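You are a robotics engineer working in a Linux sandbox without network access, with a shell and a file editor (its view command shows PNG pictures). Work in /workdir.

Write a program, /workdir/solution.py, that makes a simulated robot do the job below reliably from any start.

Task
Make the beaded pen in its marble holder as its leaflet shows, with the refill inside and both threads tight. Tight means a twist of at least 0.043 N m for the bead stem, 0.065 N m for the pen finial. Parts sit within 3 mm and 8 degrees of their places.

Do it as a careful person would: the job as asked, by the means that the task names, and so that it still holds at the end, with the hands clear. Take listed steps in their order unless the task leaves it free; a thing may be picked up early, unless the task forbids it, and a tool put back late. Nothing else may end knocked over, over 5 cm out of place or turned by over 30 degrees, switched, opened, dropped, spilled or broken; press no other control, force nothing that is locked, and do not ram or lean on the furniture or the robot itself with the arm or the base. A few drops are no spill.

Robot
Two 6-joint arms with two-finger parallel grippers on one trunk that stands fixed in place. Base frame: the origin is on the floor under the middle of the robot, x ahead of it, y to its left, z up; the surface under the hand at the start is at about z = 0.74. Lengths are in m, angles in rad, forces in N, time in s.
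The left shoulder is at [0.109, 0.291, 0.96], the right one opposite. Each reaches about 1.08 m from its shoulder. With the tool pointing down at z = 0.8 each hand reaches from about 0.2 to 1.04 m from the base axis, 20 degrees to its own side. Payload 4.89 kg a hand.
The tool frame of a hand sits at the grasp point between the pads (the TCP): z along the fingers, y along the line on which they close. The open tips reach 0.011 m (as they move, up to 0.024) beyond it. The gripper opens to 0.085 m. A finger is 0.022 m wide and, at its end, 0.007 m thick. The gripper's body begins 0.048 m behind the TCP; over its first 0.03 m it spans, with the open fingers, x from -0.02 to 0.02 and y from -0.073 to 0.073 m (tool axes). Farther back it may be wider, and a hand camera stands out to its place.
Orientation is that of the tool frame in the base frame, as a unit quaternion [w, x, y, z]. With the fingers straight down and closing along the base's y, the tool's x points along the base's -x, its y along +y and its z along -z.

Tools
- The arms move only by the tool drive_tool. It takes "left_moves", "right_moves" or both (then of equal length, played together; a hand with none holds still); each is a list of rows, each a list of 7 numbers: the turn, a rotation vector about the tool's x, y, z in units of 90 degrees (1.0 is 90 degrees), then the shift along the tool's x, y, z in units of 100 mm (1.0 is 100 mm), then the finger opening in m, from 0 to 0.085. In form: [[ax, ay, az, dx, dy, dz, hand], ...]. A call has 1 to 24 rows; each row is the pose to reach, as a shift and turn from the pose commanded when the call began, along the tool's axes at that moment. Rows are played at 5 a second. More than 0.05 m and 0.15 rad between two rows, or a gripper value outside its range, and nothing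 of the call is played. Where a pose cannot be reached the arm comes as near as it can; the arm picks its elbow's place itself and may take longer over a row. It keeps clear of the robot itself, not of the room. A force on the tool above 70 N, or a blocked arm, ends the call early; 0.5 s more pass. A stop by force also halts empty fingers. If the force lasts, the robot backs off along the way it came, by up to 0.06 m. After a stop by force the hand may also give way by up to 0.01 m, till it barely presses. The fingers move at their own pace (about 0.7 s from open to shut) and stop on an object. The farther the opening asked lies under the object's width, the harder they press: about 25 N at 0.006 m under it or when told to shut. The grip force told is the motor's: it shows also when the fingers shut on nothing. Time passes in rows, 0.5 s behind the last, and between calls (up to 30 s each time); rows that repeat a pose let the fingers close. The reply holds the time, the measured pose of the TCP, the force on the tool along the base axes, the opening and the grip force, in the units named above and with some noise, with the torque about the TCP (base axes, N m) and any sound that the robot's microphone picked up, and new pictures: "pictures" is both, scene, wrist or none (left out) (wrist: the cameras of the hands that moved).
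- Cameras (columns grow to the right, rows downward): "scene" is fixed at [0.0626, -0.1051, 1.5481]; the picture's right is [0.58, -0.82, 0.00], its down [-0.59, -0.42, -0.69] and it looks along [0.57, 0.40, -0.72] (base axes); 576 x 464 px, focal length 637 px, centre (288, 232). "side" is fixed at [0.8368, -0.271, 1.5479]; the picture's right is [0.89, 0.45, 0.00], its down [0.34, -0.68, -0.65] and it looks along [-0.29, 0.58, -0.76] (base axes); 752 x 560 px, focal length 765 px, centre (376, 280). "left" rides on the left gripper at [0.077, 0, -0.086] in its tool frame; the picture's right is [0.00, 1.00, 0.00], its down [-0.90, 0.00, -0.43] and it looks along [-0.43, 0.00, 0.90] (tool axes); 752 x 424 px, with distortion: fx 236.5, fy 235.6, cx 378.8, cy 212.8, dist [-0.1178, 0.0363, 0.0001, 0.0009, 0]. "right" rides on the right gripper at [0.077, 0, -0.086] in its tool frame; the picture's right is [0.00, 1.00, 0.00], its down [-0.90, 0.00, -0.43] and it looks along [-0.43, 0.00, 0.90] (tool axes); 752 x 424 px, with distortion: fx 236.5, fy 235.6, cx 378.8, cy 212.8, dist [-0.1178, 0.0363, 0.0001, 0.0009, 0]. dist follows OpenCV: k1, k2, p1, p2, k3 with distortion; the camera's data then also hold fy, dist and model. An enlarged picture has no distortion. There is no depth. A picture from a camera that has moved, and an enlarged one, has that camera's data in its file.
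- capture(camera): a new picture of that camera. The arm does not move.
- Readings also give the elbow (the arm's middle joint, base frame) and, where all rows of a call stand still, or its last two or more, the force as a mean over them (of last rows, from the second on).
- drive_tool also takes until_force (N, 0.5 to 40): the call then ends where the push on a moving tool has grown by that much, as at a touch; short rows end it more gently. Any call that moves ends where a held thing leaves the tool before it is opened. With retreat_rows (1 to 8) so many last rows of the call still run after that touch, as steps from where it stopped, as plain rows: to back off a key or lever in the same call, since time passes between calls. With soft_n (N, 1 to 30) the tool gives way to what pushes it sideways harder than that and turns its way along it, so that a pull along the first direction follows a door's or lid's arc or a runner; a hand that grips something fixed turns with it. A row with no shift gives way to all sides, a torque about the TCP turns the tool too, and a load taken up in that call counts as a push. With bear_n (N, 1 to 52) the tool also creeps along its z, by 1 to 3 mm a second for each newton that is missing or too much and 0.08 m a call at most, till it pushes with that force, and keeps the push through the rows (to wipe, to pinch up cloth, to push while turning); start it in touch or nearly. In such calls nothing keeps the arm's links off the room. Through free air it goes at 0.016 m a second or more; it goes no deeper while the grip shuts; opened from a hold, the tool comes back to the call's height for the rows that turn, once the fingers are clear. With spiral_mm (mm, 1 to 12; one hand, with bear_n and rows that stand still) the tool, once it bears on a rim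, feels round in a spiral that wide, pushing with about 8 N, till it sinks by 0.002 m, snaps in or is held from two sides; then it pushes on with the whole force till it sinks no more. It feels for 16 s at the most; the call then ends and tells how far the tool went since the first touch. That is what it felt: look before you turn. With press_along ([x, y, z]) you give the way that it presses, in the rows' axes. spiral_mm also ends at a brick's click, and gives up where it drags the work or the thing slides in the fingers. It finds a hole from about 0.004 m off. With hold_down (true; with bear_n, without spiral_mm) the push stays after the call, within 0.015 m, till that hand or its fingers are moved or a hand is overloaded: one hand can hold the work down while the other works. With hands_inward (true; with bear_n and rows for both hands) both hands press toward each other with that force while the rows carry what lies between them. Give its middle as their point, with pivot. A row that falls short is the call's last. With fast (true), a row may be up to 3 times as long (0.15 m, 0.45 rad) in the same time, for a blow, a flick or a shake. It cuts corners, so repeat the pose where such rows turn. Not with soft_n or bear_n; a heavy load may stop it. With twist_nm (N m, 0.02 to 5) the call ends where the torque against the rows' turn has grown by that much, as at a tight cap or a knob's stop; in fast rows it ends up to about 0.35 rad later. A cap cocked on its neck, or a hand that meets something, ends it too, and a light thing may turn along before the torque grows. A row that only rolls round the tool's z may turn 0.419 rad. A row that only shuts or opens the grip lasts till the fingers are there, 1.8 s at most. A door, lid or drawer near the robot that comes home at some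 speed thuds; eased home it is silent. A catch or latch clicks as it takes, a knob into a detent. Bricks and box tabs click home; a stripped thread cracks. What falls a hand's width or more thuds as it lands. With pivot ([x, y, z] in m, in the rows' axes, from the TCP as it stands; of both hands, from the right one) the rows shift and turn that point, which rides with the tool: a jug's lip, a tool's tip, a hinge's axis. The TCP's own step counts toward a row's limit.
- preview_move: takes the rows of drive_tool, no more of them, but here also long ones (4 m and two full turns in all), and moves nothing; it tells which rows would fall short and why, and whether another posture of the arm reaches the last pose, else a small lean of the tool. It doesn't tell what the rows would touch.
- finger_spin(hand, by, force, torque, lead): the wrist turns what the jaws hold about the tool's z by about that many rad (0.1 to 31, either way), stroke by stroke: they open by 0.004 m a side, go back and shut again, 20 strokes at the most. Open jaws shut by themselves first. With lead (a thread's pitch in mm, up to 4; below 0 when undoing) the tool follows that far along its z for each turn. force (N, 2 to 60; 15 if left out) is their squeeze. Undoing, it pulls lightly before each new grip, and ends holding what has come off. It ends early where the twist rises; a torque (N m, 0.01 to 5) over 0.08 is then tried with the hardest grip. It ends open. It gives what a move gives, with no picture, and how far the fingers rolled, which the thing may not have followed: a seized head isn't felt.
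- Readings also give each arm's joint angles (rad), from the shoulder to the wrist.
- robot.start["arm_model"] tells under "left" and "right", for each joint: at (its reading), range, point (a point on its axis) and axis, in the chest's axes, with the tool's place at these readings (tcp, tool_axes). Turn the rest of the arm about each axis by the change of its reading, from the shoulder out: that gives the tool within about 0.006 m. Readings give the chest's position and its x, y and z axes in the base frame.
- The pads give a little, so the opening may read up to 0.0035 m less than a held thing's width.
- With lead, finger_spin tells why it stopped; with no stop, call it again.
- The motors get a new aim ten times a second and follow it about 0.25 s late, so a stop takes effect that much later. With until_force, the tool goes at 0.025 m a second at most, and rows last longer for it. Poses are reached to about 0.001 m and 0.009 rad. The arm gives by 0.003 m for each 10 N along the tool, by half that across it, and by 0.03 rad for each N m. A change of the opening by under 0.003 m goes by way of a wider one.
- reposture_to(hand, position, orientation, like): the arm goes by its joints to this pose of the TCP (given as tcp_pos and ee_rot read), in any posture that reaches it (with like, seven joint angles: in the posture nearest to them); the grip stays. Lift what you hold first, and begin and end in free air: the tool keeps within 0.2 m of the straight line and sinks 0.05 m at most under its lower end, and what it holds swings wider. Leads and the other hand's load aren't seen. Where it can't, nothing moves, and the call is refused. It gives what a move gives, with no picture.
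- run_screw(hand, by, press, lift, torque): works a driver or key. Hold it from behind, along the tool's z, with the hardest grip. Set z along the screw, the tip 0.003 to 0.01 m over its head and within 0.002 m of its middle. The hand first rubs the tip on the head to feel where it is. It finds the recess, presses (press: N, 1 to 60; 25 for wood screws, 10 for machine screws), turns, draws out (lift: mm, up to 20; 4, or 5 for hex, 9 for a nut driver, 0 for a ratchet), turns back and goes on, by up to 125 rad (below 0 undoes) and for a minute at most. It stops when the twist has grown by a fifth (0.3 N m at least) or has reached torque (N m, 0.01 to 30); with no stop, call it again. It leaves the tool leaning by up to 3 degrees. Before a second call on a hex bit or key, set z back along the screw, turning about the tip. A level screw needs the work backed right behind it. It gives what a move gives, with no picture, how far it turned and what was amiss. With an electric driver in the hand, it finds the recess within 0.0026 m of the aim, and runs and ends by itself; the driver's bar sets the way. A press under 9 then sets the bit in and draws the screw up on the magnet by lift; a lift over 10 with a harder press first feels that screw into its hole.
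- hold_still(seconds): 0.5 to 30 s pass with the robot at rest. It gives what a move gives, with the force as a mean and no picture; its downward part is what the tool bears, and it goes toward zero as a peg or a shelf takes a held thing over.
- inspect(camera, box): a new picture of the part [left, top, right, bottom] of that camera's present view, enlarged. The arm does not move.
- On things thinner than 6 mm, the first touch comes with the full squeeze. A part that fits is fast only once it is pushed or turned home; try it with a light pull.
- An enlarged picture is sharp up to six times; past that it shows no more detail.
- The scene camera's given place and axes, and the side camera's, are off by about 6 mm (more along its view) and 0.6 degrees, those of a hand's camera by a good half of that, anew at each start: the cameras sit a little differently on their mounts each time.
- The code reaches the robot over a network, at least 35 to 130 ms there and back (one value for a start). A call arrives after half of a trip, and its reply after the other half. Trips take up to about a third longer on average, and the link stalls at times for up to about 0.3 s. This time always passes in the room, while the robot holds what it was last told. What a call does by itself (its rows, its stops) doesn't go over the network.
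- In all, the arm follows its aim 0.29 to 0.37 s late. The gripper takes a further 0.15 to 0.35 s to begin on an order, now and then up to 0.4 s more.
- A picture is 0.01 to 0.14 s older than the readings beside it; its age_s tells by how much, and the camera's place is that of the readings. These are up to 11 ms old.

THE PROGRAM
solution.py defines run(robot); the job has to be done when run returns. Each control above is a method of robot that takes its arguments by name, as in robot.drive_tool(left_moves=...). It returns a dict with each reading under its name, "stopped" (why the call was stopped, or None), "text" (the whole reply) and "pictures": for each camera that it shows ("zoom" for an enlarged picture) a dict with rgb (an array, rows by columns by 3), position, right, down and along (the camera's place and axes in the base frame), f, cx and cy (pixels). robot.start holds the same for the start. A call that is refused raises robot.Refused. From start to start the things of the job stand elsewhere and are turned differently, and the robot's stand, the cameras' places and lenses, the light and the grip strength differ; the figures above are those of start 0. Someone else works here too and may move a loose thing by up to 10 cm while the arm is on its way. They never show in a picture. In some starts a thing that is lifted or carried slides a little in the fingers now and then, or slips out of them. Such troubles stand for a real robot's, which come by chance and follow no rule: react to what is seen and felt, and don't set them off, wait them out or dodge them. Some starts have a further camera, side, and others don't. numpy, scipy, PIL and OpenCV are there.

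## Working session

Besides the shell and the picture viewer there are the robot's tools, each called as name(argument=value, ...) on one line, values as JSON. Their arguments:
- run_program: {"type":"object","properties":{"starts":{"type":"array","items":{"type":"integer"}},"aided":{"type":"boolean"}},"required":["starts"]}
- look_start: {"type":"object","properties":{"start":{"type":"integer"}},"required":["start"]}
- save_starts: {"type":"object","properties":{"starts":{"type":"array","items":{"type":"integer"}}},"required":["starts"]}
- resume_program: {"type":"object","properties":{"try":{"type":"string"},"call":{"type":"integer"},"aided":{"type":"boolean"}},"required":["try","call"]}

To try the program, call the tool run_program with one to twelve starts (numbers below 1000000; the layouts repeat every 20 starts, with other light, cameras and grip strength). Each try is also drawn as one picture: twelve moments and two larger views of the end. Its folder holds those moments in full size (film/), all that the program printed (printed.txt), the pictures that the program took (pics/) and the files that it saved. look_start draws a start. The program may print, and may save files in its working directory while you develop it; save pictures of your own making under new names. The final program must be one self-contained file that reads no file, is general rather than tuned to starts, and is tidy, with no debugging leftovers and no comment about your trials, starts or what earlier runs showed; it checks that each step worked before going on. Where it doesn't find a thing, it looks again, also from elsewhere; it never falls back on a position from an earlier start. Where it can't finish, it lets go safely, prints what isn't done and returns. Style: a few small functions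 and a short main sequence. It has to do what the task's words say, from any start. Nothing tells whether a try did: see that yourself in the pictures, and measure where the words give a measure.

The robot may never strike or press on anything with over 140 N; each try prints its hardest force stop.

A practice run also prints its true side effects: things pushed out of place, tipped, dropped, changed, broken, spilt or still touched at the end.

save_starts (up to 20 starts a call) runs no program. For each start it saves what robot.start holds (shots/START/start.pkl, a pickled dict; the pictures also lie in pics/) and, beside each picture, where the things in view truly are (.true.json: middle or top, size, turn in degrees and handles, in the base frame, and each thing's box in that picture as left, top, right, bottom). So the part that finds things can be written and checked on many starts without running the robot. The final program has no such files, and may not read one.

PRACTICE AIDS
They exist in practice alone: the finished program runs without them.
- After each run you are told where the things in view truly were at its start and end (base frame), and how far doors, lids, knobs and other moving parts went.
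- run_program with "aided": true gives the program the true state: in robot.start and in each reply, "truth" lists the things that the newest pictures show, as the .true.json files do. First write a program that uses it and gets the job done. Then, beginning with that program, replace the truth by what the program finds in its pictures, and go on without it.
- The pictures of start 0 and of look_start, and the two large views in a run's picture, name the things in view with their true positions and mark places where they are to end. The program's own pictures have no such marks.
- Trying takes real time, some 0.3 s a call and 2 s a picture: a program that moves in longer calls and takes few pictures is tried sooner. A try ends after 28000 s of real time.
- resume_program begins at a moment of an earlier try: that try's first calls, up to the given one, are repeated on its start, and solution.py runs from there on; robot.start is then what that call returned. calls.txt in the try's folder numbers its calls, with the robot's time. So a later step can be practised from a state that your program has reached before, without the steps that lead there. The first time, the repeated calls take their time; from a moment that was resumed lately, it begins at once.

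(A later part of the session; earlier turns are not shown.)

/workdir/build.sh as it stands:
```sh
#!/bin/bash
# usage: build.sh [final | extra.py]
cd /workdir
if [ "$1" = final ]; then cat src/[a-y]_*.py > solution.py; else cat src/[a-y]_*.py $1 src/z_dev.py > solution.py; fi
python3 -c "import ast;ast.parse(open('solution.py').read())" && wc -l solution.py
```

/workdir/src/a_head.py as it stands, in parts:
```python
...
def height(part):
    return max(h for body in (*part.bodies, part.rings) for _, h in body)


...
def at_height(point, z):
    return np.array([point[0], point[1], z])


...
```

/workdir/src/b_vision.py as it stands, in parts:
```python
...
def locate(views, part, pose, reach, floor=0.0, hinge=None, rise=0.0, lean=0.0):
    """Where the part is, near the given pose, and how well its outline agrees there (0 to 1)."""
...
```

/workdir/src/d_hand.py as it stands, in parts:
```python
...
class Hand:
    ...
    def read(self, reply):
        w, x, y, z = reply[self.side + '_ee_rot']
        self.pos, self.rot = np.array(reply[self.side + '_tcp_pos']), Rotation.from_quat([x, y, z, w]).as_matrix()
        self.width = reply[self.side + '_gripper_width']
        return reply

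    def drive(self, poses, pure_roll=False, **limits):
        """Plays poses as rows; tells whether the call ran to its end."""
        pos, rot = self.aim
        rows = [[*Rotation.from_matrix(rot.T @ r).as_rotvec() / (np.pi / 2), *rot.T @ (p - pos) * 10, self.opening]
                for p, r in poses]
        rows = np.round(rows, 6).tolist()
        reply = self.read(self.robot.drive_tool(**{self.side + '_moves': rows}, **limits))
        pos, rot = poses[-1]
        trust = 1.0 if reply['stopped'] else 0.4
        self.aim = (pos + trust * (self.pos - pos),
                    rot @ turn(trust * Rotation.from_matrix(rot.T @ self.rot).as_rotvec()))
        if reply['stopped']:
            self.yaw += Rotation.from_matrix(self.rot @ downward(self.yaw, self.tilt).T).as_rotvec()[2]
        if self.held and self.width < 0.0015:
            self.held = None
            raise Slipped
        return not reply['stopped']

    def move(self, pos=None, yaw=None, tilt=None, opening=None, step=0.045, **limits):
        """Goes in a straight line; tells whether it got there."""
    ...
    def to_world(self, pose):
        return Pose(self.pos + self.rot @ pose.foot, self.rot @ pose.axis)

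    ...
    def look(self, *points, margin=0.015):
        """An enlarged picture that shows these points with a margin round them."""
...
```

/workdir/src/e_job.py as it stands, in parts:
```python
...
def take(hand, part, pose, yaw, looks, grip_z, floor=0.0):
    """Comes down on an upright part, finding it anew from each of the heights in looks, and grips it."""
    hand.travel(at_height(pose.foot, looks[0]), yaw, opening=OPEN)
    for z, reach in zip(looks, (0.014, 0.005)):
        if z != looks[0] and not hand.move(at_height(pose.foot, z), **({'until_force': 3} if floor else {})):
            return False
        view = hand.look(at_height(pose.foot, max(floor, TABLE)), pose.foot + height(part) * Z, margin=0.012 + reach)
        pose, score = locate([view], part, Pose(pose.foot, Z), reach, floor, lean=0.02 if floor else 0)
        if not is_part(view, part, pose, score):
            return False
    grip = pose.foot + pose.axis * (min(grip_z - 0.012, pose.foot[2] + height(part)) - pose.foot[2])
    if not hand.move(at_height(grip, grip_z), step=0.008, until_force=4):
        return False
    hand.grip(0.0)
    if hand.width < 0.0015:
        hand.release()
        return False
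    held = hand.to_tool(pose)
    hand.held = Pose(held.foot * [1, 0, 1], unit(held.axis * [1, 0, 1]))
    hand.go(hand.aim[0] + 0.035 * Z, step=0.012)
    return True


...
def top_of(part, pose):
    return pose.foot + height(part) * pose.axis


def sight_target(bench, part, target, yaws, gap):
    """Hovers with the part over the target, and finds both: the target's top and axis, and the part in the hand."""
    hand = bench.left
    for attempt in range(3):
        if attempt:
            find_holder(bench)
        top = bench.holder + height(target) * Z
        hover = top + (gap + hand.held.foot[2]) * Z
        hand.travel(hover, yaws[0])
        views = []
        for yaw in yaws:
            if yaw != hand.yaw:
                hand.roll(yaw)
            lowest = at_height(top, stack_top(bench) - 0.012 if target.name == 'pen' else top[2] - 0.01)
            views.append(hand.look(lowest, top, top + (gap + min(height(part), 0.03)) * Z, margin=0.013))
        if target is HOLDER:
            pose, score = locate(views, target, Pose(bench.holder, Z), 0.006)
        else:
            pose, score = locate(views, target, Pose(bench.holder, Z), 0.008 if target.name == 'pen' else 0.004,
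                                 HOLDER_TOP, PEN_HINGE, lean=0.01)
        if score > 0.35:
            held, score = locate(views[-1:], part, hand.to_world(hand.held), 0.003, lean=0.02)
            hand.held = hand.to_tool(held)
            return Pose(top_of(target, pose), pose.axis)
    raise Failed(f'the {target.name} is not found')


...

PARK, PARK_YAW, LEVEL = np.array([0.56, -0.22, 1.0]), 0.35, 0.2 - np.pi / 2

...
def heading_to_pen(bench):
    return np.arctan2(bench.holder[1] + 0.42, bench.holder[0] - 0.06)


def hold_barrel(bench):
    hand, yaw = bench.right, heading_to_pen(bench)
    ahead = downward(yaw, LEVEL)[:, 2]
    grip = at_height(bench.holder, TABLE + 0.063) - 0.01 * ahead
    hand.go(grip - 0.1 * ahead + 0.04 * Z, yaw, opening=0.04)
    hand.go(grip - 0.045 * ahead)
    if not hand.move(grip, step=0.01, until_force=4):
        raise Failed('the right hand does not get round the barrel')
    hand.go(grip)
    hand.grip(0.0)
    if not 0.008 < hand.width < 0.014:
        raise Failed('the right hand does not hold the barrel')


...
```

run_program(starts=[0], aided=true)

```text
start 0: the program ran to its end; ended at 6 s after 3 calls; force stops 0; side effects: none; picture: runs/011_start0/film.png
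truly, at the start (base frame, m): pen barrel middle [0.691, 0.394, 0.783], turned -74.0 degrees; ink refill middle [0.648, 0.382, 0.777], turned -74.0 degrees; brass spacer bead middle [0.622, 0.105, 0.744], turned 107.0 degrees; teal clay bead middle [0.721, 0.248, 0.745], turned 135.0 degrees; pink clay bead middle [0.599, 0.034, 0.746], turned 158.0 degrees; daisy clay bead middle [0.718, 0.092, 0.748], turned 82.0 degrees; purple clay bead middle [0.668, 0.126, 0.746], turned 6.0 degrees; white clay bead middle [0.479, 0.246, 0.745], turned 58.0 degrees; brass spacer bead middle [0.456, 0.16, 0.744], turned 58.0 degrees; bead stem middle [0.605, 0.369, 0.818], turned -74.0 degrees; pen finial middle [0.541, 0.265, 0.747], turned -136.0 degrees; earring box middle [0.525, -0.058, 0.749], turned -86.0 degrees; pink mailer left inner wall middle [0.543, -0.143, 0.741], turned to -0.0 degrees (shut 90.0, open 0.0); pendant box middle [0.635, -0.058, 0.749], turned -86.0 degrees; pink mailer left wall top middle [0.543, -0.174, 0.741], turned to -0.0 degrees (shut 90.0, open 0.0); pen parts block middle [0.648, 0.382, 0.757], turned -74.0 degrees
truly, at the end (base frame, m): pen barrel middle [0.691, 0.394, 0.783], turned -74.0 degrees; ink refill middle [0.648, 0.382, 0.777], turned -74.0 degrees; brass spacer bead middle [0.622, 0.105, 0.744], turned 107.0 degrees; teal clay bead middle [0.721, 0.248, 0.745], turned 135.0 degrees; pink clay bead middle [0.599, 0.034, 0.746], turned 158.0 degrees; daisy clay bead middle [0.718, 0.092, 0.748], turned 82.0 degrees; purple clay bead middle [0.668, 0.126, 0.746], turned 6.0 degrees; white clay bead middle [0.479, 0.246, 0.745], turned 58.0 degrees; brass spacer bead middle [0.456, 0.16, 0.744], turned 58.0 degrees;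 bead stem middle [0.605, 0.369, 0.818], turned -74.0 degrees; pen finial middle [0.541, 0.265, 0.747], turned -136.0 degrees; pink mailer left outer wall middle [0.543, -0.205, 0.741], turned to -0.0 degrees (shut 90.0, open 0.0); pink mailer left wall top middle [0.543, -0.174, 0.741], turned to -0.0 degrees (shut 90.0, open 0.0); pink mailer left back ear middle [0.621, -0.214, 0.741], turned to 0.0 degrees (shut 90.0, open 0.0); pink mailer left inner wall middle [0.543, -0.143, 0.741], turned to -0.0 degrees (shut 90.0, open 0.0); pink mailer left lid wing middle [0.703, -0.221, 0.741], turned to 0.0 degrees (shut 90.0, open 0.0)
truly, parts that move: pink mailer left inner wall turns from 90 (shut) to 0 (open) degrees: -0 at the start, -0 to -0 on the way, -0 at the end; pink mailer left wall top turns from 90 (shut) to 0 (open) degrees: -0 at the start, -0 to -0 on the way, -0 at the end; pink mailer left outer wall turns from 90 (shut) to 0 (open) degrees: -0 at the start, -0 to -0 on the way, -0 at the end; pink mailer left back ear turns from 90 (shut) to 0 (open) degrees: 0 at the start, 0 to 0 on the way, 0 at the end; pink mailer left front ear turns from 90 (shut) to 0 (open) degrees: -0 at the start, -0 to -0 on the way, -0 at the end; pink mailer left lid wing turns from 90 (shut) to 0 (open) degrees: 0 at the start, 0 to 0 on the way, 0 at the end
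Traceback (most recent call last):
  File "solution.py", line 879, in run
    globals().get('_main', _run)(_Spy(robot))
    ~~~~~~~~~~~~~~~~~~~~~~~~~~~~^^^^^^^^^^^^^
  File "solution.py", line 807, in run
    find_holder(bench)
    ~~~~~~~~~~~^^^^^^^
  File "solution.py", line 493, in find_holder
    look_over_table(bench, attempt)
    ~~~~~~~~~~~~~~~^^^^^^^^^^^^^^^^
  File "solution.py", line 864, in g
    r = f(*a, **k)
  File "solution.py", line 482, in look_over_table
    bench.survey = Survey(bench.left.picture([141, 0, 611, 240]))
                          ~~~~~~~~~~~~~~~~~~^^^^^^^^^^^^^^^^^^^^
  File "solution.py", line 846, in _pic
    v = _picture(self, box); r = self.robot.last; p = dict(r['pictures']['zoom'])
  File "solution.py", line 452, in picture
    reply = self.read(self.robot.inspect(camera=self.side, box=[int(round(edge)) for edge in box]))
  File "solution.py", line 380, in read
    w, x, y, z = reply[self.side + '_ee_rot']
                 ~~~~~^^^^^^^^^^^^^^^^^^^^^^^
KeyError: 'left_ee_rot'

sim 6 s, real 8 s, 0 pictures
```

```bash
cd /workdir && sed -i 's/reply = self.read(self.robot.inspect(camera=self.side, box=\[int(round(edge)) for edge in box\]))/reply = self.robot.inspect(camera=self.side, box=[int(round(edge)) for edge in box])/' src/d_hand.py && ./build.sh
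```

```text
886 solution.py
```

run_program(starts=[0], aided=true)

```text
start 0: the program ran to its end; ended at 98 s after 69 calls; force stops 0; side effects: pn stem is still touched; picture: runs/012_start0/film.png
truly, at the start (base frame, m): pen barrel middle [0.691, 0.394, 0.783], turned -74.0 degrees; ink refill middle [0.648, 0.382, 0.777], turned -74.0 degrees; brass spacer bead middle [0.622, 0.105, 0.744], turned 107.0 degrees; teal clay bead middle [0.721, 0.248, 0.745], turned 135.0 degrees; pink clay bead middle [0.599, 0.034, 0.746], turned 158.0 degrees; daisy clay bead middle [0.718, 0.092, 0.748], turned 82.0 degrees; purple clay bead middle [0.668, 0.126, 0.746], turned 6.0 degrees; white clay bead middle [0.479, 0.246, 0.745], turned 58.0 degrees; brass spacer bead middle [0.456, 0.16, 0.744], turned 58.0 degrees; bead stem middle [0.605, 0.369, 0.818], turned -74.0 degrees; pen finial middle [0.541, 0.265, 0.747], turned -136.0 degrees; earring box middle [0.525, -0.058, 0.749], turned -86.0 degrees; pink mailer left inner wall middle [0.543, -0.143, 0.741], turned to -0.0 degrees (shut 90.0, open 0.0); pendant box middle [0.635, -0.058, 0.749], turned -86.0 degrees; pink mailer left wall top middle [0.543, -0.174, 0.741], turned to -0.0 degrees (shut 90.0, open 0.0); pen parts block middle [0.648, 0.382, 0.757], turned -74.0 degrees
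truly, at the end (base frame, m): pen barrel middle [0.636, 0.23, 0.785], turned -71.0 degrees; ink refill middle [0.636, 0.23, 0.786], turned -72.0 degrees; brass spacer bead middle [0.622, 0.105, 0.744], turned 107.0 degrees; teal clay bead middle [0.721, 0.248, 0.745], turned 135.0 degrees; pink clay bead middle [0.599, 0.034, 0.746], turned 158.0 degrees; daisy clay bead middle [0.718, 0.092, 0.748], turned 82.0 degrees; purple clay bead middle [0.668, 0.126, 0.746], turned 6.0 degrees; white clay bead middle [0.479, 0.246, 0.745], turned 58.0 degrees; brass spacer bead middle [0.456, 0.16, 0.744], turned 58.0 degrees; bead stem middle [0.605, 0.368, 0.921], turned -74.0 degrees; pen finial middle [0.541, 0.265, 0.747], turned -136.0 degrees; marble pen holder middle [0.635, 0.23, 0.761], turned -90.0 degrees; pen parts block middle [0.648, 0.382, 0.757], turned -74.0 degrees; pendant box middle [0.635, -0.058, 0.749], turned -86.0 degrees; earring box middle [0.525, -0.058, 0.749], turned -86.0 degrees; pen leaflet middle [0.916, 0.209, 0.873], turned -103.0 degrees
truly, parts that move: pink mailer left inner wall turns from 90 (shut) to 0 (open) degrees: -0 at the start, -0 to -0 on the way, -0 at the end; pink mailer left wall top turns from 90 (shut) to 0 (open) degrees: -0 at the start, -0 to -0 on the way, -0 at the end; pink mailer left outer wall turns from 90 (shut) to 0 (open) degrees: -0 at the start, -0 to -0 on the way, -0 at the end; pink mailer left back ear turns from 90 (shut) to 0 (open) degrees: 0 at the start, 0 to 0 on the way, 0 at the end; pink mailer left front ear turns from 90 (shut) to 0 (open) degrees: -0 at the start, -0 to -0 on the way, -0 at the end
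Not done: the right hand does not hold the barrel
sim 98 s, real 155 s, 18 pictures
```

```bash
cd /workdir && cut -c1-230 runs/012_start0/trace.txt; ls runs/012_start0 runs/012_start0/film
```

```text
   4.1    #1 repos r 0 [ 560.3 -220.3 1000.2] F [-0.4, -0.1, -0.1] Tz -0.02 0.01 w 0.0852 g 0.0 
   6.9    #2 drive l 6 [ 727.8  291.4 1108.3] F [-0.7, -0.4, 0.0] Tz 0.02 -0.01 w 0.0851 g 0.1 
   6.9 <look_over_table -> 
  13.6    #4 drive l 5 [636.8 223.9 965.3] F [0.1, 0.2, 0.7] Tz -0.01 0.01 w 0.0851 g 0.0 
  13.6 FIT 0 pic [1] holder score 0.82 moved [-0.7  1.9  0. ] foot [636.5 227.5 740. ] top [636.5 227.5 782. ] lean 0.0 truth [0.635, 0.23, 0.761] 0 [0.74, 0.782]
  13.6 FIT 1 pic [2] holder score 0.81 moved [0. 0. 0.] foot [636.5 227.5 740. ] top [636.5 227.5 782. ] lean 0.0 truth [0.635, 0.23, 0.761] 0 [0.74, 0.782]
  15.7    #7 drive l 4 [638.  224.5 966.1] F [-0.1, 0.7, -0.5] Tz 0.01 -0.01 w 0.0851 g 0.0 
  15.7 FIT 2 pic [3] holder score 0.83 moved [0.9 3.9 0. ] foot [637.4 231.4 740. ] top [637.4 231.4 782. ] lean 0.0 truth [0.635, 0.23, 0.761] 0 [0.74, 0.782]
  17.4    #9 drive l 4 [639.9 227.  825.1] F [-0.2, -0.3, 0.4] Tz -0.01 0.01 w 0.0302 g 0.1 
  17.4 FIT 3 pic [4] holder score 0.75 moved [-0.1  2.8  0. ] foot [636.4 230.3 740. ] top [636.4 230.3 782. ] lean 0.0 truth [0.635, 0.23, 0.761] 0 [0.74, 0.782]
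  19.2    #11 drive l 4 [638.1 227.6 823.8] F [-0.1, -1.0, -0.1] Tz 0.0 0.03 w 0.0302 g 0.0 
  19.2 FIT 4 pic [5] holder score 0.75 moved [-0.8  1.1  0. ] foot [635.7 228.7 740. ] top [635.7 228.7 782. ] lean 0.0 truth [0.635, 0.23, 0.761] 0 [0.74, 0.782]
  21.0    #13 drive l 4 [638.2 227.6 823.8] F [0.1, 0.4, -0.2] Tz 0.0 0.01 w 0.0302 g 0.1 
  21.0 FIT 5 pic [6] holder score 0.86 moved [-2.6  1.9  0. ] foot [633.8 229.5 740. ] top [633.8 229.5 782. ] lean 0.0 truth [0.635, 0.23, 0.761] 0 [0.74, 0.782]
  21.0 <calibrate -> True
  22.8    #15 drive l 4 [638.4 228.3 962.9] F [-0.2, 0.0, 0.0] Tz 0.0 0.03 w 0.0302 g 0.0 
  26.2    #16 drive l 13 [ 664.4  251.5 1111.8] F [0.0, -0.7, 0.1] Tz -0.01 0.01 w 0.0302 g 0.0 
  26.2 <look_over_table -> 
  30.9    #18 drive l 5 [693.6 391.3 965.4] F [0.2, -0.9, 0.5] Tz 0.0 0.0 w 0.0302 g 0.0 
  32.0    #19 drive l 2 [693.4 391.2 907.6] F [-0.3, 0.1, 0.3] Tz -0.04 0.0 w 0.0302 g 0.0 
  32.0 FIT 6 pic [8] barrel score 0.90 moved [-0.   2.1  0. ] foot [692.7 394.1 744. ] top [691.5 394.2 822. ] lean 0.9 truth [0.691, 0.394, 0.783] 0 [0.744, 0.822]
  36.4    #21 drive l 2 [693.5 394.5 827.8] F [-0.8, 0.0, 0.5] Tz 0.01 0.04 w 0.0302 g 0.1 
  36.4 FIT 7 pic [9] barrel score 0.89 moved [-0.9  0.1  0. ] foot [691.9 394.2 744. ] top [691.3 394.3 822. ] lean 0.4 truth [0.691, 0.394, 0.783] 0 [0.744, 0.822]
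  37.7    #23 drive l 1 [692.  394.8 826.7] F [-0.2, -0.8, -0.7] Tz -0.01 0.0 w 0.0302 g 0.0 
  39.0    #24 drive l 1 [692.  394.8 826.8] F [-0.6, 0.9, -1.1] Tz 0.02 -0.03 w 0.0119 g 24.5 
  40.3    #25 drive l 3 [690.9 394.2 861.6] F [-0.4, 0.3, -0.1] Tz -0.01 0.01 w 0.0119 g 25.1 
  40.3 <take barrel -> True
  41.6    #26 drive l 3 [690.7 393.8 966. ] F [-0.1, -0.3, 0.1] Tz 0.01 0.0 w 0.0119 g 24.6 
  43.1    #27 drive l 4 [630.9 231.2 964.7] F [-0.6, -0.1, 1.4] Tz 0.04 0.0 w 0.0119 g 25.0 
  44.3    #28 drive l 2 [634.3 230.3 884.7] F [1.1, 0.3, -0.8] Tz -0.01 0.01 w 0.0119 g 25.0 
  44.3 FIT 8 pic [10] holder score 0.80 moved [ 0.3 -0.1  0. ] foot [635.4 229.8 740. ] top [635.4 229.8 782. ] lean 0.0 truth [0.635, 0.23, 0.761] 0 [0.74, 0.782]
  44.3 FIT 9 pic [10] barrel score 0.73 moved [-1.6 -0.1  0. ] foot [632.4 229.7 801.9] top [632.2 230.7 879.9] lean 0.8 truth [0.634, 0.23, 0.841] 1 [0.802, 0.88]
  45.7    #30 drive l 2 [637.8 228.5 867. ] F [-0.5, -0.9, -0.7] Tz -0.03 -0.04 w 0.0119 g 25.3 
  46.6    #31 drive l 1 [638.8 229.  868.1] F [0.4, -0.2, 0.2] Tz 0.01 -0.01 w 0.0119 g 25.1 
  47.6    #32 drive l 1 [638.4 229.9 867. ] F [0.1, 0.8, 0.0] Tz -0.02 -0.02 w 0.0119 g 24.6 
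  51.0    #33 drive l 11 [637.4 229.6 828.7] F [-0.7, 0.2, -0.1] Tz 0.03 -0.04 w 0.0119 g 25.1 stopped in row 11 (left hand): the force on the tool changed by as much as was asked; the commanded pose now l
  51.0 <lower_into -> 0.0361
  52.5    #34 drive l 1 [638.3 230.2 828.7] F [-0.5, 0.0, -0.7] Tz 0.0 0.03 w 0.0302 g 0.1 
  53.6    #35 drive l 2 [637.4 230.8 864.3] F [-0.5, 0.2, -0.3] Tz 0.02 0.01 w 0.0302 g 0.1 
  53.6 FIT 10 pic [11] barrel score 0.92 moved [-0.3 -0.2 -0. ] foot [634.9 229.7 740. ] top [636.9 230.  824. ] lean 1.4 truth [0.636, 0.23, 0.785] 2 [0.746, 0.824]
  53.6 <stand_barrel -> True
  55.7    #37 drive l 3 [637.9 229.8 965.7] F [-0.3, 0.7, -0.3] Tz 0.01 0.0 w 0.0302 g 0.1 
  57.2    #38 drive l 4 [649.3 380.9 964. ] F [0.3, -0.6, 0.4] Tz 0.02 -0.01 w 0.0302 g 0.0 
  58.4    #39 drive l 2 [648.3 379.  907.8] F [-0.1, -0.6, -1.0] Tz -0.01 -0.02 w 0.0302 g 0.1 
  58.4 FIT 11 pic [12] refill score 0.79 moved [-4.6  2.2  0.1] foot [644.9 381.8 750.1] top [648.8 381.2 804.9] lean 4.2 truth [0.648, 0.382, 0.777] 0 [0.75, 0.805]
  63.1    #41 drive l 3 [646.1 381.  813.2] F [1.4, 0.0, 0.1] Tz 0.0 -0.03 w 0.0302 g 0.2 
  63.1 FIT 12 pic [13] refill score 0.83 moved [ 3.3 -0.2  0. ] foot [648.2 381.5 750.1] top [648.3 381.7 805.1] lean 0.2 truth [0.648, 0.382, 0.777] 0 [0.75, 0.805]
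  64.4    #43 drive l 1 [649.7 381.  812.8] F [0.5, 0.6, -0.9] Tz 0.01 -0.02 w 0.0302 g 0.1 
  65.8    #44 drive l 1 [649.7 381.  812.9] F [0.7, 0.4, 0.3] Tz 0.03 0.01 w 0.0061 g 24.1 
  67.1    #45 drive l 3 [649.5 381.5 847.5] F [-1.0, 0.0, -0.4] Tz -0.03 0.02 w 0.0061 g 23.7 
  67.1 <take refill -> True
  68.4    #46 drive l 3 [647.  382.  963.9] F [-0.2, -0.2, 0.7] Tz 0.0 0.03 w 0.0061 g 23.4 
  69.9    #47 drive l 4 [635.4 230.1 965.1] F [-0.4, 1.3, -1.5] Tz -0.02 -0.01 w 0.0061 g 23.6 
  71.0    #48 drive l 2 [633.5 230.1 906.2] F [0.1, -0.3, 0.4] Tz -0.02 0.02 w 0.0061 g 23.4 
  71.0 FIT 13 pic [14] barrel score 0.92 moved [-0.5  0.  -0. ] foot [634.7 229.9 740. ] top [637.  230.2 824. ] lean 1.6 truth [0.636, 0.23, 0.785] 2 [0.746, 0.824]
  71.0 FIT 14 pic [14] refill score 0.71 moved [-0.5  0.2 -0. ] foot [632.  230.4 843.4] top [632.2 230.4 898.4] lean 0.2 truth [0.632, 0.23, 0.871] 1 [0.843, 0.898]
  72.5    #50 drive l 2 [638.7 229.8 889.6] F [0.4, 0.0, 0.2] Tz -0.01 0.03 w 0.0061 g 24.1 
  75.2    #51 drive l 10 [639.  229.7 850.3] F [-0.2, 0.5, 0.5] Tz 0.0 -0.02 w 0.0061 g 23.5 
  75.2 <lower_into -> 0.0365
  76.5    #52 drive l 1 [639.  229.7 850.3] F [0.1, -0.1, 0.4] Tz -0.03 -0.02 w 0.03 g 0.0 
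  77.9    #53 drive l 3 [638.5 230.  923.6] F [-0.7, 0.3, 0.0] Tz -0.01 0.01 w 0.03 g 0.0 
  77.9 <drop_in_refill -> True
  79.4    #55 drive l 1 [640.1 230.1 964.2] F [-0.4, -0.3, 0.1] Tz -0.03 0.0 w 0.03 g 0.1 
  80.9    #56 drive l 4 [606.3 367.3 966.6] F [0.2, 0.2, -0.3] Tz 0.0 0.0 w 0.03 g 0.0 
  82.0    #57 drive l 2 [606.7 367.4 909.5] F [0.4, -0.1, 0.1] Tz 0.02 -0.01 w 0.03 g 0.0 
  82.0 FIT 15 pic [16] stem score 0.85 moved [-1.2  1.8  0. ] foot [605.1 368.9 767. ] top [605.4 368.8 870. ] lean 0.2 truth [0.605, 0.369, 0.818] 0 [0.767, 0.87]
  85.1    #59 drive l 2 [604.9 367.8 860.5] F [0.8, -0.1, 0.0] Tz -0.02 0.0 w 0.03 g 0.0 
  85.1 FIT 16 pic [17] stem score 0.86 moved [-0.4  0.2  0. ] foot [604.7 369.1 767. ] top [604.9 369.1 870. ] lean 0.1 truth [0.605, 0.369, 0.818] 0 [0.767, 0.87]
  86.5    #61 drive l 1 [603.9 369.  860.4] F [0.7, -0.4, 0.1] Tz 0.0 -0.04 w 0.03 g 0.1 
  88.0    #62 drive l 1 [603.9 369.  860.4] F [-0.3, -0.7, 0.2] Tz 0.02 0.0 w 0.0031 g 19.6 
  89.3    #63 drive l 3 [604.1 369.  894.5] F [0.6, -0.9, -0.6] Tz -0.01 0.02 w 0.0031 g 19.6 
  89.3 <take stem -> True
  90.4    #64 drive l 2 [603.5 368.2 962.6] F [0.3, 0.0, 0.6] Tz 0.02 -0.01 w 0.0031 g 19.0 
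  92.9    #65 drive r 9 [566.4 148.8 863.2] F [1.1, 0.6, 0.0] Tz 0.03 -0.03 w 0.0401 g 0.1 
  94.2    #66 drive r 2 [599.5 190.3 813.1] F [0.7, -0.9, 0.6] Tz -0.01 0.04 w 0.0401 g 0.1 
  95.1    #67 drive r 5 [599.6 190.3 813. ] F [-0.6, -0.1, 0.7] Tz 0.05 -0.05 w 0.0401 g 0.1 
  96.0    #68 drive r 1 [611.1 201.7 811.1] F [-1.4, -2.5, 3.2] Tz -0.02 0.06 w 0.0401 g 0.0 
  97.5    #69 drive r 1 [611.4 201.7 811.3] F [-0.9, -0.3, 5.1] Tz 0.02 -0.03 w 0.0 g 19.0 
  97.5 mount [   0.4  -31.7 -112.2   -4.3   -6.4   -2.8] holder [0.6 0.2 0.7]
runs/012_start0:
calls.txt
film
film.png
log.pkl
pics
printed.txt
solution.py
trace.txt

runs/012_start0/film:
00_0s.png
01_7s.png
02_19s.png
03_26s.png
04_38s.png
05_43s.png
06_57s.png
07_63s.png
08_75s.png
09_81s.png
10_93s.png
11_98s.png
```

View /workdir/runs/012_start0/film/11_98s.png

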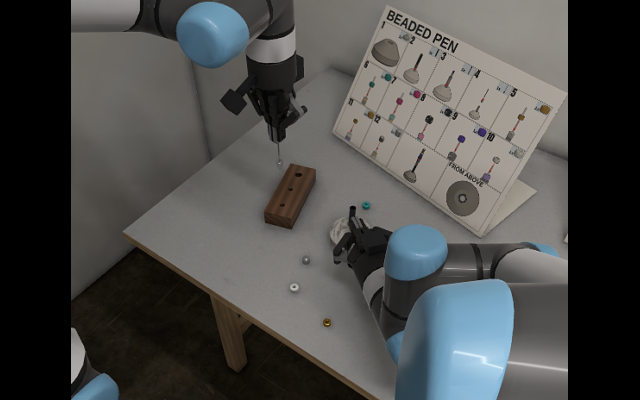

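```bash
cd /workdir && tail -6 runs/012_start0/calls.txt | cut -c1-700; grep -n "near\|^at\|\[" runs/006_start0/printed.txt | head -30 | cut -c1-250
```

```text
64 90.4 s drive_tool
65 92.9 s drive_tool
66 94.2 s drive_tool
67 95.1 s drive_tool
68 96.0 s drive_tool
69 97.5 s drive_tool
2:left_tcp_pos: [0.6352, 0.231, 0.9122]
3:left_ee_rot: [-0.001, -0.335, 0.942, 0.001]
4:left_force: [-0.2, -0.7, 0.1]
5:left_ft_torque: [0.0, -0.04, -0.03]
8:left_joint angles: [0.094, 0.372, 0.0, 1.738, 2.108, 1.571, 0.778]
9:left_elbow: [0.2129, 0.3981, 1.3546]
10:right_tcp_pos: [0.5598, -0.2194, 1.0001]
11:right_ee_rot: [-0.109, 0.762, 0.134, 0.624]
12:right_force: [0.0, -0.6, 0.0]
13:right_ft_torque: [0.03, -0.03, -0.02]
16:right_joint angles: [-0.052, -0.045, 0.0, 2.272, 0.442, -1.178, -0.084]
17:right_elbow: [0.0424, -0.4128, 1.3856]
18:chest position: [0.0002, -0.0002, 0.96]
19:chest axes: [[1.0, 0.0, 0.0], [0.0, 1.0, 0.0], [0.0, 0.0, 1.0]]
20:near t 79.0 pos [0.5682 0.1563 0.8727] F [-0.1  0.3  0.2] T [ 0.03 -0.03 -0.04] w 0.0399 g 0.0 stop None | []
21:[0.593, 0.654, 0.0, 1.707, 0.583, -1.319, -0.052]
22:near t 80.1 pos [0.5964 0.185  0.8152] F [ 0.   0.  -0.2] T [ 0.01 -0.01 -0.01] w 0.0399 g 0.1 stop None | []
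23:at t 84.9 pos [0.6283 0.2219 0.8051] F [-0.6  0.   0.4] T [ 0.03 -0.02  0.  ] w 0.0399 g 0.0 stop None | []
24:grip t 86.3 pos [0.6281 0.2222 0.8052] F [-2.   1.1  0. ] T [ 0.   -0.02  0.05] w 0.0113 g 24.8 stop None | []
25:   truth pen barrel [0.635, 0.23, 0.785] yaw -78.0 tilt 0 [0.746, 0.824]
26:   truth bead stem [0.635, 0.23, 0.872] yaw -74.0 tilt 0 [0.82, 0.923]
27:   truth marble pen holder [0.635, 0.23, 0.761] yaw -90.0 tilt 0 [0.74, 0.782]
28:spin t 117.5 pos [0.6351 0.2303 0.9114] F [-0.9  0.2  0. ] T [-0.01  0.03 -0.03] w 0.0128 g 0.1 stop None | ['fingers rolled: 7.994', 'strokes: 4']
29:   right t 117.5 pos [0.6283 0.2221 0.8052] F [ 0.3 -0.4  0.2] T [ 0.04  0.   -0.01] w 0.0113 g 24.4 stop None | ['fingers rolled: 7.994', 'strokes: 4']
30:   truth pen barrel [0.635, 0.23, 0.785] yaw -77.0 tilt 0 [0.746, 0.824]
31:   truth bead stem [0.635, 0.23, 0.87] yaw -156.0 tilt 0 [0.819, 0.922]
32:   truth marble pen holder [0.635, 0.23, 0.761] yaw -90.0 tilt 0 [0.74, 0.782]
33:spin t 149.4 pos [0.6357 0.2292 0.9099] F [ 0.6 -0.5 -0.6] T [-0.02 -0.02  0.02] w 0.0128 g 0.0 stop None | ['fingers rolled: 7.994', 'strokes: 4']
34:   right t 149.4 pos [0.6283 0.222  0.8051] F [ 0.1 -0.3 -0.2] T [ 0.   -0.04 -0.01] w 0.0113 g 25.0 stop None | ['fingers rolled: 7.994', 'strokes: 4']
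35:   truth pen barrel [0.635, 0.23, 0.785] yaw -78.0 tilt 0 [0.746, 0.824]
```

```bash
cd /workdir && python3 - <<'E'
p='src/e_job.py'; s=open(p).read()
s=s.replace("np.array([0.56, -0.22, 1.0]), 0.35, 0.2 - np.pi / 2","np.array([0.56, -0.22, 1.0]), 0.35 - np.pi, np.pi / 2 - 0.2")
s=s.replace("hand, yaw = bench.right, heading_to_pen(bench)\n","hand, yaw = bench.right, heading_to_pen(bench) - np.pi\n")
s=s.replace("reach, floor, lean=0.02 if floor else 0)","reach, floor)")
s=s.replace("""    grip = pose.foot + pose.axis * (min(grip_z - 0.012, pose.foot[2] + height(part)) - pose.foot[2])
    if not hand.move(at_height(grip, grip_z)""","""    if not hand.move(at_height(pose.foot, grip_z)""")
s=s.replace("""views.append(hand.look(lowest, top, top + (gap + min(height(part), 0.03)) * Z, margin=0.013))""","""views.append(hand.look(lowest, top, margin=0.016))""")
s=s.replace("""            held, score = locate(views[-1:], part, hand.to_world(hand.held), 0.003, lean=0.02)
""","""            held = hand.to_world(hand.held)
            held, score = locate([hand.look(held.foot, top_of(part, held), margin=0.013)], part, held, 0.003, lean=0.005)
""")
open(p,'w').write(s)
p='src/d_hand.py'; s=open(p).read()
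s=s.replace("""        pos, rot = poses[-1]
        trust = 1.0 if reply['stopped'] else 0.4
""","""        slack = 0.004 + 0.02 * np.linalg.norm(poses[-1][0] - pos)
        pos, rot = poses[-1]
        arrived = not reply['stopped'] and np.linalg.norm(self.pos - pos) < slack
        trust = 0.4 if arrived else 1.0
""").replace("        if reply['stopped']:\n            self.yaw +=","        if not arrived:\n            self.yaw +=").replace("        return not reply['stopped']\n","        return arrived\n")
open(p,'w').write(s)
E
./build.sh
```

```text
888 solution.py
```

run_program(starts=[0], aided=true)

```text
start 0: the program ran to its end; ended at 412 s after 308 calls; force stops 0; side effects: pn barrel is still touched; pn finial is still touched; picture: runs/013_start0/film.png
truly, at the start (base frame, m): pen barrel middle [0.691, 0.394, 0.783], turned -74.0 degrees; ink refill middle [0.648, 0.382, 0.777], turned -74.0 degrees; brass spacer bead middle [0.622, 0.105, 0.744], turned 107.0 degrees; teal clay bead middle [0.721, 0.248, 0.745], turned 135.0 degrees; pink clay bead middle [0.599, 0.034, 0.746], turned 158.0 degrees; daisy clay bead middle [0.718, 0.092, 0.748], turned 82.0 degrees; purple clay bead middle [0.668, 0.126, 0.746], turned 6.0 degrees; white clay bead middle [0.479, 0.246, 0.745], turned 58.0 degrees; brass spacer bead middle [0.456, 0.16, 0.744], turned 58.0 degrees; bead stem middle [0.605, 0.369, 0.818], turned -74.0 degrees; pen finial middle [0.541, 0.265, 0.747], turned -136.0 degrees; earring box middle [0.525, -0.058, 0.749], turned -86.0 degrees; pink mailer left inner wall middle [0.543, -0.143, 0.741], turned to -0.0 degrees (shut 90.0, open 0.0); pendant box middle [0.635, -0.058, 0.749], turned -86.0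 degrees; pink mailer left wall top middle [0.543, -0.174, 0.741], turned to -0.0 degrees (shut 90.0, open 0.0); pen parts block middle [0.648, 0.382, 0.757], turned -74.0 degrees
truly, at the end (base frame, m): pen barrel middle [0.635, 0.23, 0.785], turned -79.0 degrees; ink refill middle [0.636, 0.23, 0.786], turned -77.0 degrees; brass spacer bead middle [0.636, 0.23, 0.84], turned 16.0 degrees; teal clay bead middle [0.636, 0.23, 0.849], turned -74.0 degrees; pink clay bead middle [0.637, 0.23, 0.86], turned 79.0 degrees; daisy clay bead middle [0.637, 0.23, 0.874], turned -6.0 degrees; purple clay bead middle [0.637, 0.231, 0.888], turned 86.0 degrees; white clay bead middle [0.637, 0.231, 0.899], turned -27.0 degrees; brass spacer bead middle [0.637, 0.23, 0.908], turned -22.0 degrees; bead stem middle [0.637, 0.23, 0.869], turned 58.0 degrees; pen finial middle [0.638, 0.23, 0.925], turned 2.0 degrees; marble pen holder middle [0.635, 0.23, 0.761], turned -90.0 degrees; pen parts block middle [0.648, 0.381, 0.757], turned -74.0 degrees; pen leaflet middle [0.916, 0.209, 0.873], turned -103.0 degrees; pendant box middle [0.635, -0.058, 0.749], turned -86.0 degrees; earring box middle [0.525, -0.058, 0.749], turned -86.0 degrees
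truly, parts that move: pink mailer left inner wall turns from 90 (shut) to 0 (open) degrees: -0 at the start, -0 to -0 on the way, -0 at the end; pink mailer left wall top turns from 90 (shut) to 0 (open) degrees: -0 at the start, -0 to -0 on the way, -0 at the end; pink mailer left outer wall turns from 90 (shut) to 0 (open) degrees: -0 at the start, -0 to -0 on the way, -0 at the end; pink mailer left back ear turns from 90 (shut) to 0 (open) degrees: 0 at the start, 0 to 0 on the way, 0 at the end; pink mailer left front ear turns from 90 (shut) to 0 (open) degrees: -0 at the start, -0 to -0 on the way, -0 at the end
sim 412 s, real 917 s, 74 pictures
```

```bash
cd /workdir; awk '$1>88 && $1<215' runs/013_start0/trace.txt | cut -c1-200 | sed 's/the force on the tool changed.*/force/' 
```

```text
  90.1    #67 drive r 9 [564.6 149.4 862.1] F [0.3, 0.7, 0.4] Tz -0.04 -0.02 w 0.0397 g 0.1 
  91.2    #68 drive r 2 [598.7 190.7 812.6] F [0.7, -0.2, -0.6] Tz -0.02 -0.02 w 0.0397 g 0.1 
  93.7    #69 drive r 5 [626.3 220.9 804.4] F [0.1, 0.4, -0.6] Tz -0.02 -0.02 w 0.0397 g 0.0 
  94.6    #70 drive r 1 [627.5 221.4 804.7] F [-1.6, -0.7, -1.2] Tz 0.01 0.01 w 0.0397 g 0.1 
  96.0    #71 drive r 1 [627.5 221.3 804.7] F [-0.7, 0.3, -0.9] Tz -0.01 0.02 w 0.0119 g 24.9 
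 100.5    #72 drive l 19 [636.8 229.9 965.8] F [-0.1, -0.1, -0.3] Tz -0.03 -0.04 w 0.0028 g 19.6 
 101.4    #73 drive l 1 [636.  229.3 943.4] F [-0.5, 0.7, 0.2] Tz 0.0 0.03 w 0.0028 g 19.8 
 101.4 FIT 17 pic [20] barrel score 0.79 moved [-1.1  0.1  0. ] foot [634.1 230.  740. ] top [635.8 230.4 824. ] lean 1.2 truth [0.635, 0.23, 0.785] 1 [0.746, 0.824]
 101.4 FIT 18 pic [21] stem score 0.70 moved [-0.3  0.3  0. ] foot [635.  230.2 850.5] top [635.6 229.3 953.5] lean 0.6 truth [0.635, 0.23, 0.902] 0 [0.85, 0.953]
 103.1    #76 drive l 2 [637.2 229.3 921. ] F [0.4, 0.8, -0.1] Tz 0.01 0.01 w 0.0028 g 20.1 
 104.5    #77 drive l 3 [636.9 230.1 913.3] F [-0.1, -0.6, 0.9] Tz 0.0 -0.02 w 0.0028 g 19.9 stopped in row 3 (left hand): force
 104.5 <lower_into -> 0.0036
 107.7    #78 drive l 12 [636.6 230.2 912.5] F [-0.1, 2.0, 3.3] Tz -0.01 -0.04 w 0.0028 g 20.1 
 109.2    #79 drive l 1 [636.  230.  911.8] F [0.1, 0.9, 0.1] Tz -0.02 0.0 w 0.012 g 0.1 
 112.5    #80 drive l 13 [635.9 230.1 912.3] F [0.2, -0.1, 0.4] Tz 0.0 -0.01 w 0.012 g 0.1 
 113.8    #81 drive l 1 [636.3 230.2 912.3] F [-0.4, 0.1, 0.4] Tz -0.01 0.05 w 0.0029 g 20.2 
 117.1    #82 drive l 13 [636.2 229.8 911.5] F [-0.2, 0.5, 2.7] Tz 0.05 -0.05 w 0.0029 g 19.7 
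 118.9    #83 drive l 1 [636.2 229.7 911.2] F [0.0, -0.6, -0.2] Tz -0.02 -0.01 w 0.0121 g 0.1 
 122.2    #84 drive l 13 [636.4 229.8 911.2] F [-0.5, 0.8, 0.0] Tz -0.03 0.04 w 0.0121 g 0.0 
 123.5    #85 drive l 1 [636.4 229.8 911.2] F [-0.5, -0.1, 0.6] Tz -0.02 0.0 w 0.0026 g 19.4 
 126.8    #86 drive l 13 [636.3 230.6 910.4] F [0.1, -0.1, 2.4] Tz 0.02 0.0 w 0.0026 g 19.4 
 128.2    #87 drive l 1 [636.1 230.5 910.4] F [0.0, 0.4, 0.4] Tz -0.02 0.0 w 0.0123 g 0.0 
 131.5    #88 drive l 13 [636.4 230.  910.7] F [0.4, -0.3, 0.7] Tz -0.01 0.02 w 0.0123 g 0.0 
 132.8    #89 drive l 1 [636.4 229.9 910.7] F [0.2, 0.3, -0.4] Tz -0.01 0.02 w 0.0027 g 19.8 
 136.1    #90 drive l 13 [635.8 230.2 910. ] F [0.2, 0.7, 0.0] Tz -0.02 0.0 w 0.0027 g 19.6 
 137.6    #91 drive l 1 [635.8 230.2 910. ] F [0.4, 0.0, 0.1] Tz 0.0 0.02 w 0.0122 g 0.0 
 140.9    #92 drive l 13 [636.1 229.4 910.5] F [-0.3, -0.2, 0.1] Tz 0.02 0.0 w 0.0122 g 0.0 
 142.3    #93 drive l 1 [636.2 229.4 910.4] F [0.0, 0.3, 0.4] Tz 0.0 0.02 w 0.0027 g 20.3 
 145.6    #94 drive l 13 [636.4 229.7 910. ] F [-1.0, 1.1, -0.7] Tz 0.0 -0.03 w 0.0027 g 19.9 
 146.9    #95 drive l 1 [636.2 229.7 910. ] F [0.3, 0.1, 0.0] Tz 0.04 -0.02 w 0.0302 g 0.1 
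 148.0    #96 drive l 2 [635.1 230.5 965.9] F [0.1, 1.2, -0.6] Tz 0.0 -0.03 w 0.0302 g 0.0 
 150.1    #97 drive l 7 [635.7 229.9 964.8] F [0.3, 0.0, 0.1] Tz 0.01 -0.03 w 0.0302 g 0.0 
 151.8    #98 drive l 5 [628.5 233.8 964.7] F [1.2, -0.8, -0.2] Tz 0.02 -0.02 w 0.024 g 0.1 
 153.0    #99 drive l 2 [627.6 232.4 874.1] F [0.0, -0.1, 0.8] Tz -0.02 0.0 w 0.024 g 0.0 
 154.9    #100 drive l 4 [628.8 232.2 845.2] F [-0.1, -0.7, 0.3] Tz 0.05 -0.03 w 0.024 g 0.1 
 156.4    #101 drive l 1 [628.8 232.3 845.2] F [-0.6, 0.5, -1.1] Tz 0.03 0.01 w 0.0127 g 25.0 
 157.5    #102 drive l 2 [629.1 234.  845.2] F [2.3, -2.2, 0.2] Tz 0.06 -0.04 w 0.0127 g 24.9 
 158.6    #103 hold_ l 0 [629.1 234.  845.2] F [1.9, -3.0, 0.1] Tz 0.01 0.0 w 0.0127 g 24.5 
 159.6    #104 hold_ l 0 [629.1 234.  845.2] F [1.7, -3.4, 0.7] Tz 0.0 0.0 w 0.0127 g 24.9 
 159.6 <twist -> 0.0163
 160.7    #105 drive l 2 [629.4 234.8 845.4] F [1.2, -3.2, 1.1] Tz 0.06 -0.03 w 0.0127 g 25.2 
 161.8    #106 hold_ l 0 [629.4 234.8 845.4] F [1.9, -3.3, 0.8] Tz 0.09 -0.05 w 0.0127 g 25.0 
 162.8    #107 hold_ l 0 [629.4 234.8 845.4] F [1.9, -4.0, 0.0] Tz 0.05 -0.03 w 0.0127 g 24.9 
 162.8 <twist -> 0.0726
 163.9    #108 hold_ l 0 [629.4 234.8 845.4] F [1.3, -4.0, -0.1] Tz 0.04 -0.01 w 0.0127 g 25.1 
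 164.9    #109 hold_ l 0 [629.4 234.8 845.4] F [2.4, -4.1, 0.9] Tz 0.05 0.0 w 0.0127 g 24.9 
 166.0    #110 hold_ l 0 [629.4 234.8 845.4] F [2.4, -2.8, -0.5] Tz 0.02 -0.02 w 0.0127 g 24.8 
 167.1    #111 hold_ l 0 [629.4 234.9 845.4] F [2.3, -2.0, -0.3] Tz 0.02 -0.02 w 0.0127 g 24.8 
 167.1 <twist -> 0.0415
 168.2    #112 drive l 2 [630.3 235.8 845.4] F [1.9, -4.2, 0.8] Tz 0.06 -0.04 w 0.0127 g 24.7 
 169.2    #113 hold_ l 0 [630.3 235.8 845.5] F [0.9, -5.0, 0.0] Tz 0.03 -0.04 w 0.0127 g 24.2 
 170.3    #114 hold_ l 0 [630.3 235.8 845.5] F [0.8, -3.8, 0.2] Tz 0.04 -0.01 w 0.0127 g 25.0 
 170.3 <twist -> 0.0505
 171.4    #115 drive l 2 [631.1 236.6 845.3] F [0.6, -2.6, 0.0] Tz 0.07 -0.07 w 0.0127 g 24.5 
 172.4    #116 hold_ l 0 [631.1 236.6 845.3] F [0.8, -2.3, -0.3] Tz 0.05 -0.03 w 0.0127 g 24.8 
 173.5    #117 hold_ l 0 [631.1 236.6 845.3] F [-1.1, -2.6, -0.3] Tz 0.04 -0.02 w 0.0127 g 24.5 
 173.5 <twist -> 0.0525
 174.6    #118 drive l 2 [631.6 238.  845.5] F [0.5, -3.4, -0.3] Tz 0.11 -0.1 w 0.0127 g 24.6 
 175.7    #119 hold_ l 0 [631.6 238.  845.5] F [0.3, -3.7, 0.3] Tz 0.08 -0.05 w 0.0127 g 24.7 
 176.7    #120 hold_ l 0 [631.6 238.  845.5] F [0.0, -3.4, 0.7] Tz 0.05 -0.08 w 0.0127 g 24.8 
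 176.7 <twist -> 0.0791
 177.8    #121 hold_ l 0 [631.6 238.  845.5] F [0.7, -2.7, -0.1] Tz 0.06 -0.03 w 0.0127 g 24.5 
 178.8    #122 hold_ l 0 [631.6 238.  845.6] F [0.5, -3.5, 0.2] Tz 0.08 -0.05 w 0.0127 g 24.9 
 179.9    #123 hold_ l 0 [631.6 238.  845.6] F [0.7, -4.1, -0.3] Tz 0.04 -0.03 w 0.0127 g 24.6 
 180.9    #124 hold_ l 0 [631.6 238.  845.6] F [0.8, -3.4, 0.9] Tz 0.03 -0.02 w 0.0127 g 25.0 
 180.9 <twist -> 0.0593
 182.1    #125 drive l 2 [632.3 238.2 845.6] F [1.1, -2.9, -2.3] Tz 0.12 -0.1 w 0.0127 g 25.0 
 183.2    #126 hold_ l 0 [632.  238.3 845.6] F [0.7, -2.0, -1.8] Tz 0.13 -0.11 w 0.0127 g 25.0 
 184.2    #127 hold_ l 0 [632.  238.3 845.6] F [0.1, -2.3, -1.7] Tz 0.12 -0.08 w 0.0127 g 24.5 
 184.2 <twist -> 0.1233
 185.3    #128 hold_ l 0 [632.  238.3 845.6] F [0.4, -2.2, -2.1] Tz 0.12 -0.07 w 0.0127 g 24.6 
 186.3    #129 hold_ l 0 [632.  238.3 845.6] F [0.2, -2.8, -2.3] Tz 0.12 -0.06 w 0.0127 g 24.5 
 187.4    #130 hold_ l 0 [632.  238.3 845.6] F [1.7, -2.0, -2.7] Tz 0.07 -0.08 w 0.0127 g 24.8 
 188.5    #131 hold_ l 0 [632.  238.3 845.6] F [1.9, -2.6, -1.8] Tz 0.07 -0.07 w 0.0127 g 24.9 
 188.5 <twist -> 0.0948
 190.0    #132 drive l 1 [632.1 238.3 846.9] F [0.1, 0.1, 0.2] Tz 0.0 -0.01 w 0.0238 g 0.1 
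 191.5    #133 drive l 4 [632.2 238.7 965. ] F [0.3, 0.2, -0.3] Tz -0.03 -0.02 w 0.0238 g 0.0 
 192.8    #134 drive r 1 [627.4 221.5 804.8] F [0.6, -0.3, 0.0] Tz -0.02 0.01 w 0.0403 g 0.1 
 194.4    #135 drive r 4 [582.3 169.1 818.7] F [-0.5, 0.2, 0.7] Tz 0.04 0.01 w 0.0403 g 0.1 
 197.1    #136 drive r 10 [ 559.1 -220.1 1000.9] F [0.0, -0.4, -0.3] Tz -0.02 0.02 w 0.0403 g 0.0 
 197.1 <screw_in_stem -> True
 199.8    #137 drive l 10 [621.3 105.4 965.2] F [0.9, -0.2, -0.1] Tz -0.03 0.02 w 0.0298 g 0.1 
 199.8 FIT 19 pic [22] brass bead score 0.93 moved [ 0.5 -1.5  0. ] foot [622.6 104.5 740. ] top [622.6 104.5 748. ] lean 0.0 truth [0.622, 0.105, 0.744] 0 [0.74, 0.748]
 199.8 <seen_tint brass bead -> [0.2289, -0.7239, -0.3732]
 201.7    #139 drive l 4 [620.7 107.  787.8] F [0.1, 0.0, -0.6] Tz -0.02 -0.05 w 0.0298 g 0.0 
 201.7 FIT 20 pic [23] brass bead score 0.16 moved [-1.  -2.2  0. ] foot [621.6 102.3 740. ] top [621.6 102.3 748. ] lean 0.0 truth [0.661, 0.08, 0.744] 0 [0.74, 0.748]
 201.7 <take brass bead -> False
 203.6    #141 drive l 4 [620.5 105.9 965.7] F [0.0, 0.7, 0.1] Tz 0.02 -0.01 w 0.0296 g 0.0 
 205.3    #142 drive l 5 [ 665.5  249.4 1111.2] F [0.3, -0.1, 0.2] Tz 0.0 0.02 w 0.0294 g 0.0 
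 205.3 <look_over_table -> 
 209.7    #144 drive l 6 [682.2  66.1 966.1] F [0.7, -0.2, 0.2] Tz 0.01 0.02 w 0.0294 g 0.0 
 209.7 FIT 21 pic [25] brass bead score 0.93 moved [ 0.8 -1.   0. ] foot [682.5  66.2 740. ] top [682.5  66.2 748. ] lean 0.0 truth [0.682, 0.067, 0.744] 0 [0.74, 0.748]
 209.7 <seen_tint brass bead -> [0.2291, -0.7334, -0.3704]
 211.6    #146 drive l 4 [682.2  68.  789.2] F [-0.3, -0.5, -0.3] Tz -0.03 -0.07 w 0.0294 g 0.1 
 211.6 FIT 22 pic [26] brass bead score 0.86 moved [-0.1  0.5  0. ] foot [682.4  66.7 740. ] top [682.4  66.7 748. ] lean 0.0 truth [0.682, 0.067, 0.744] 0 [0.74, 0.748]
 211.6 <seen_tint brass bead -> [0.2209, -0.748, -0.3344]
 213.6    #148 drive l 3 [682.2  66.9 765.4] F [0.1, 0.4, 0.5] Tz 0.01 0.0 w 0.0294 g 0.1 
 214.9    #149 drive l 1 [682.2  66.9 765.3] F [0.3, -0.7, 0.0] Tz 0.0 0.03 w 0.0129 g 24.5 
```

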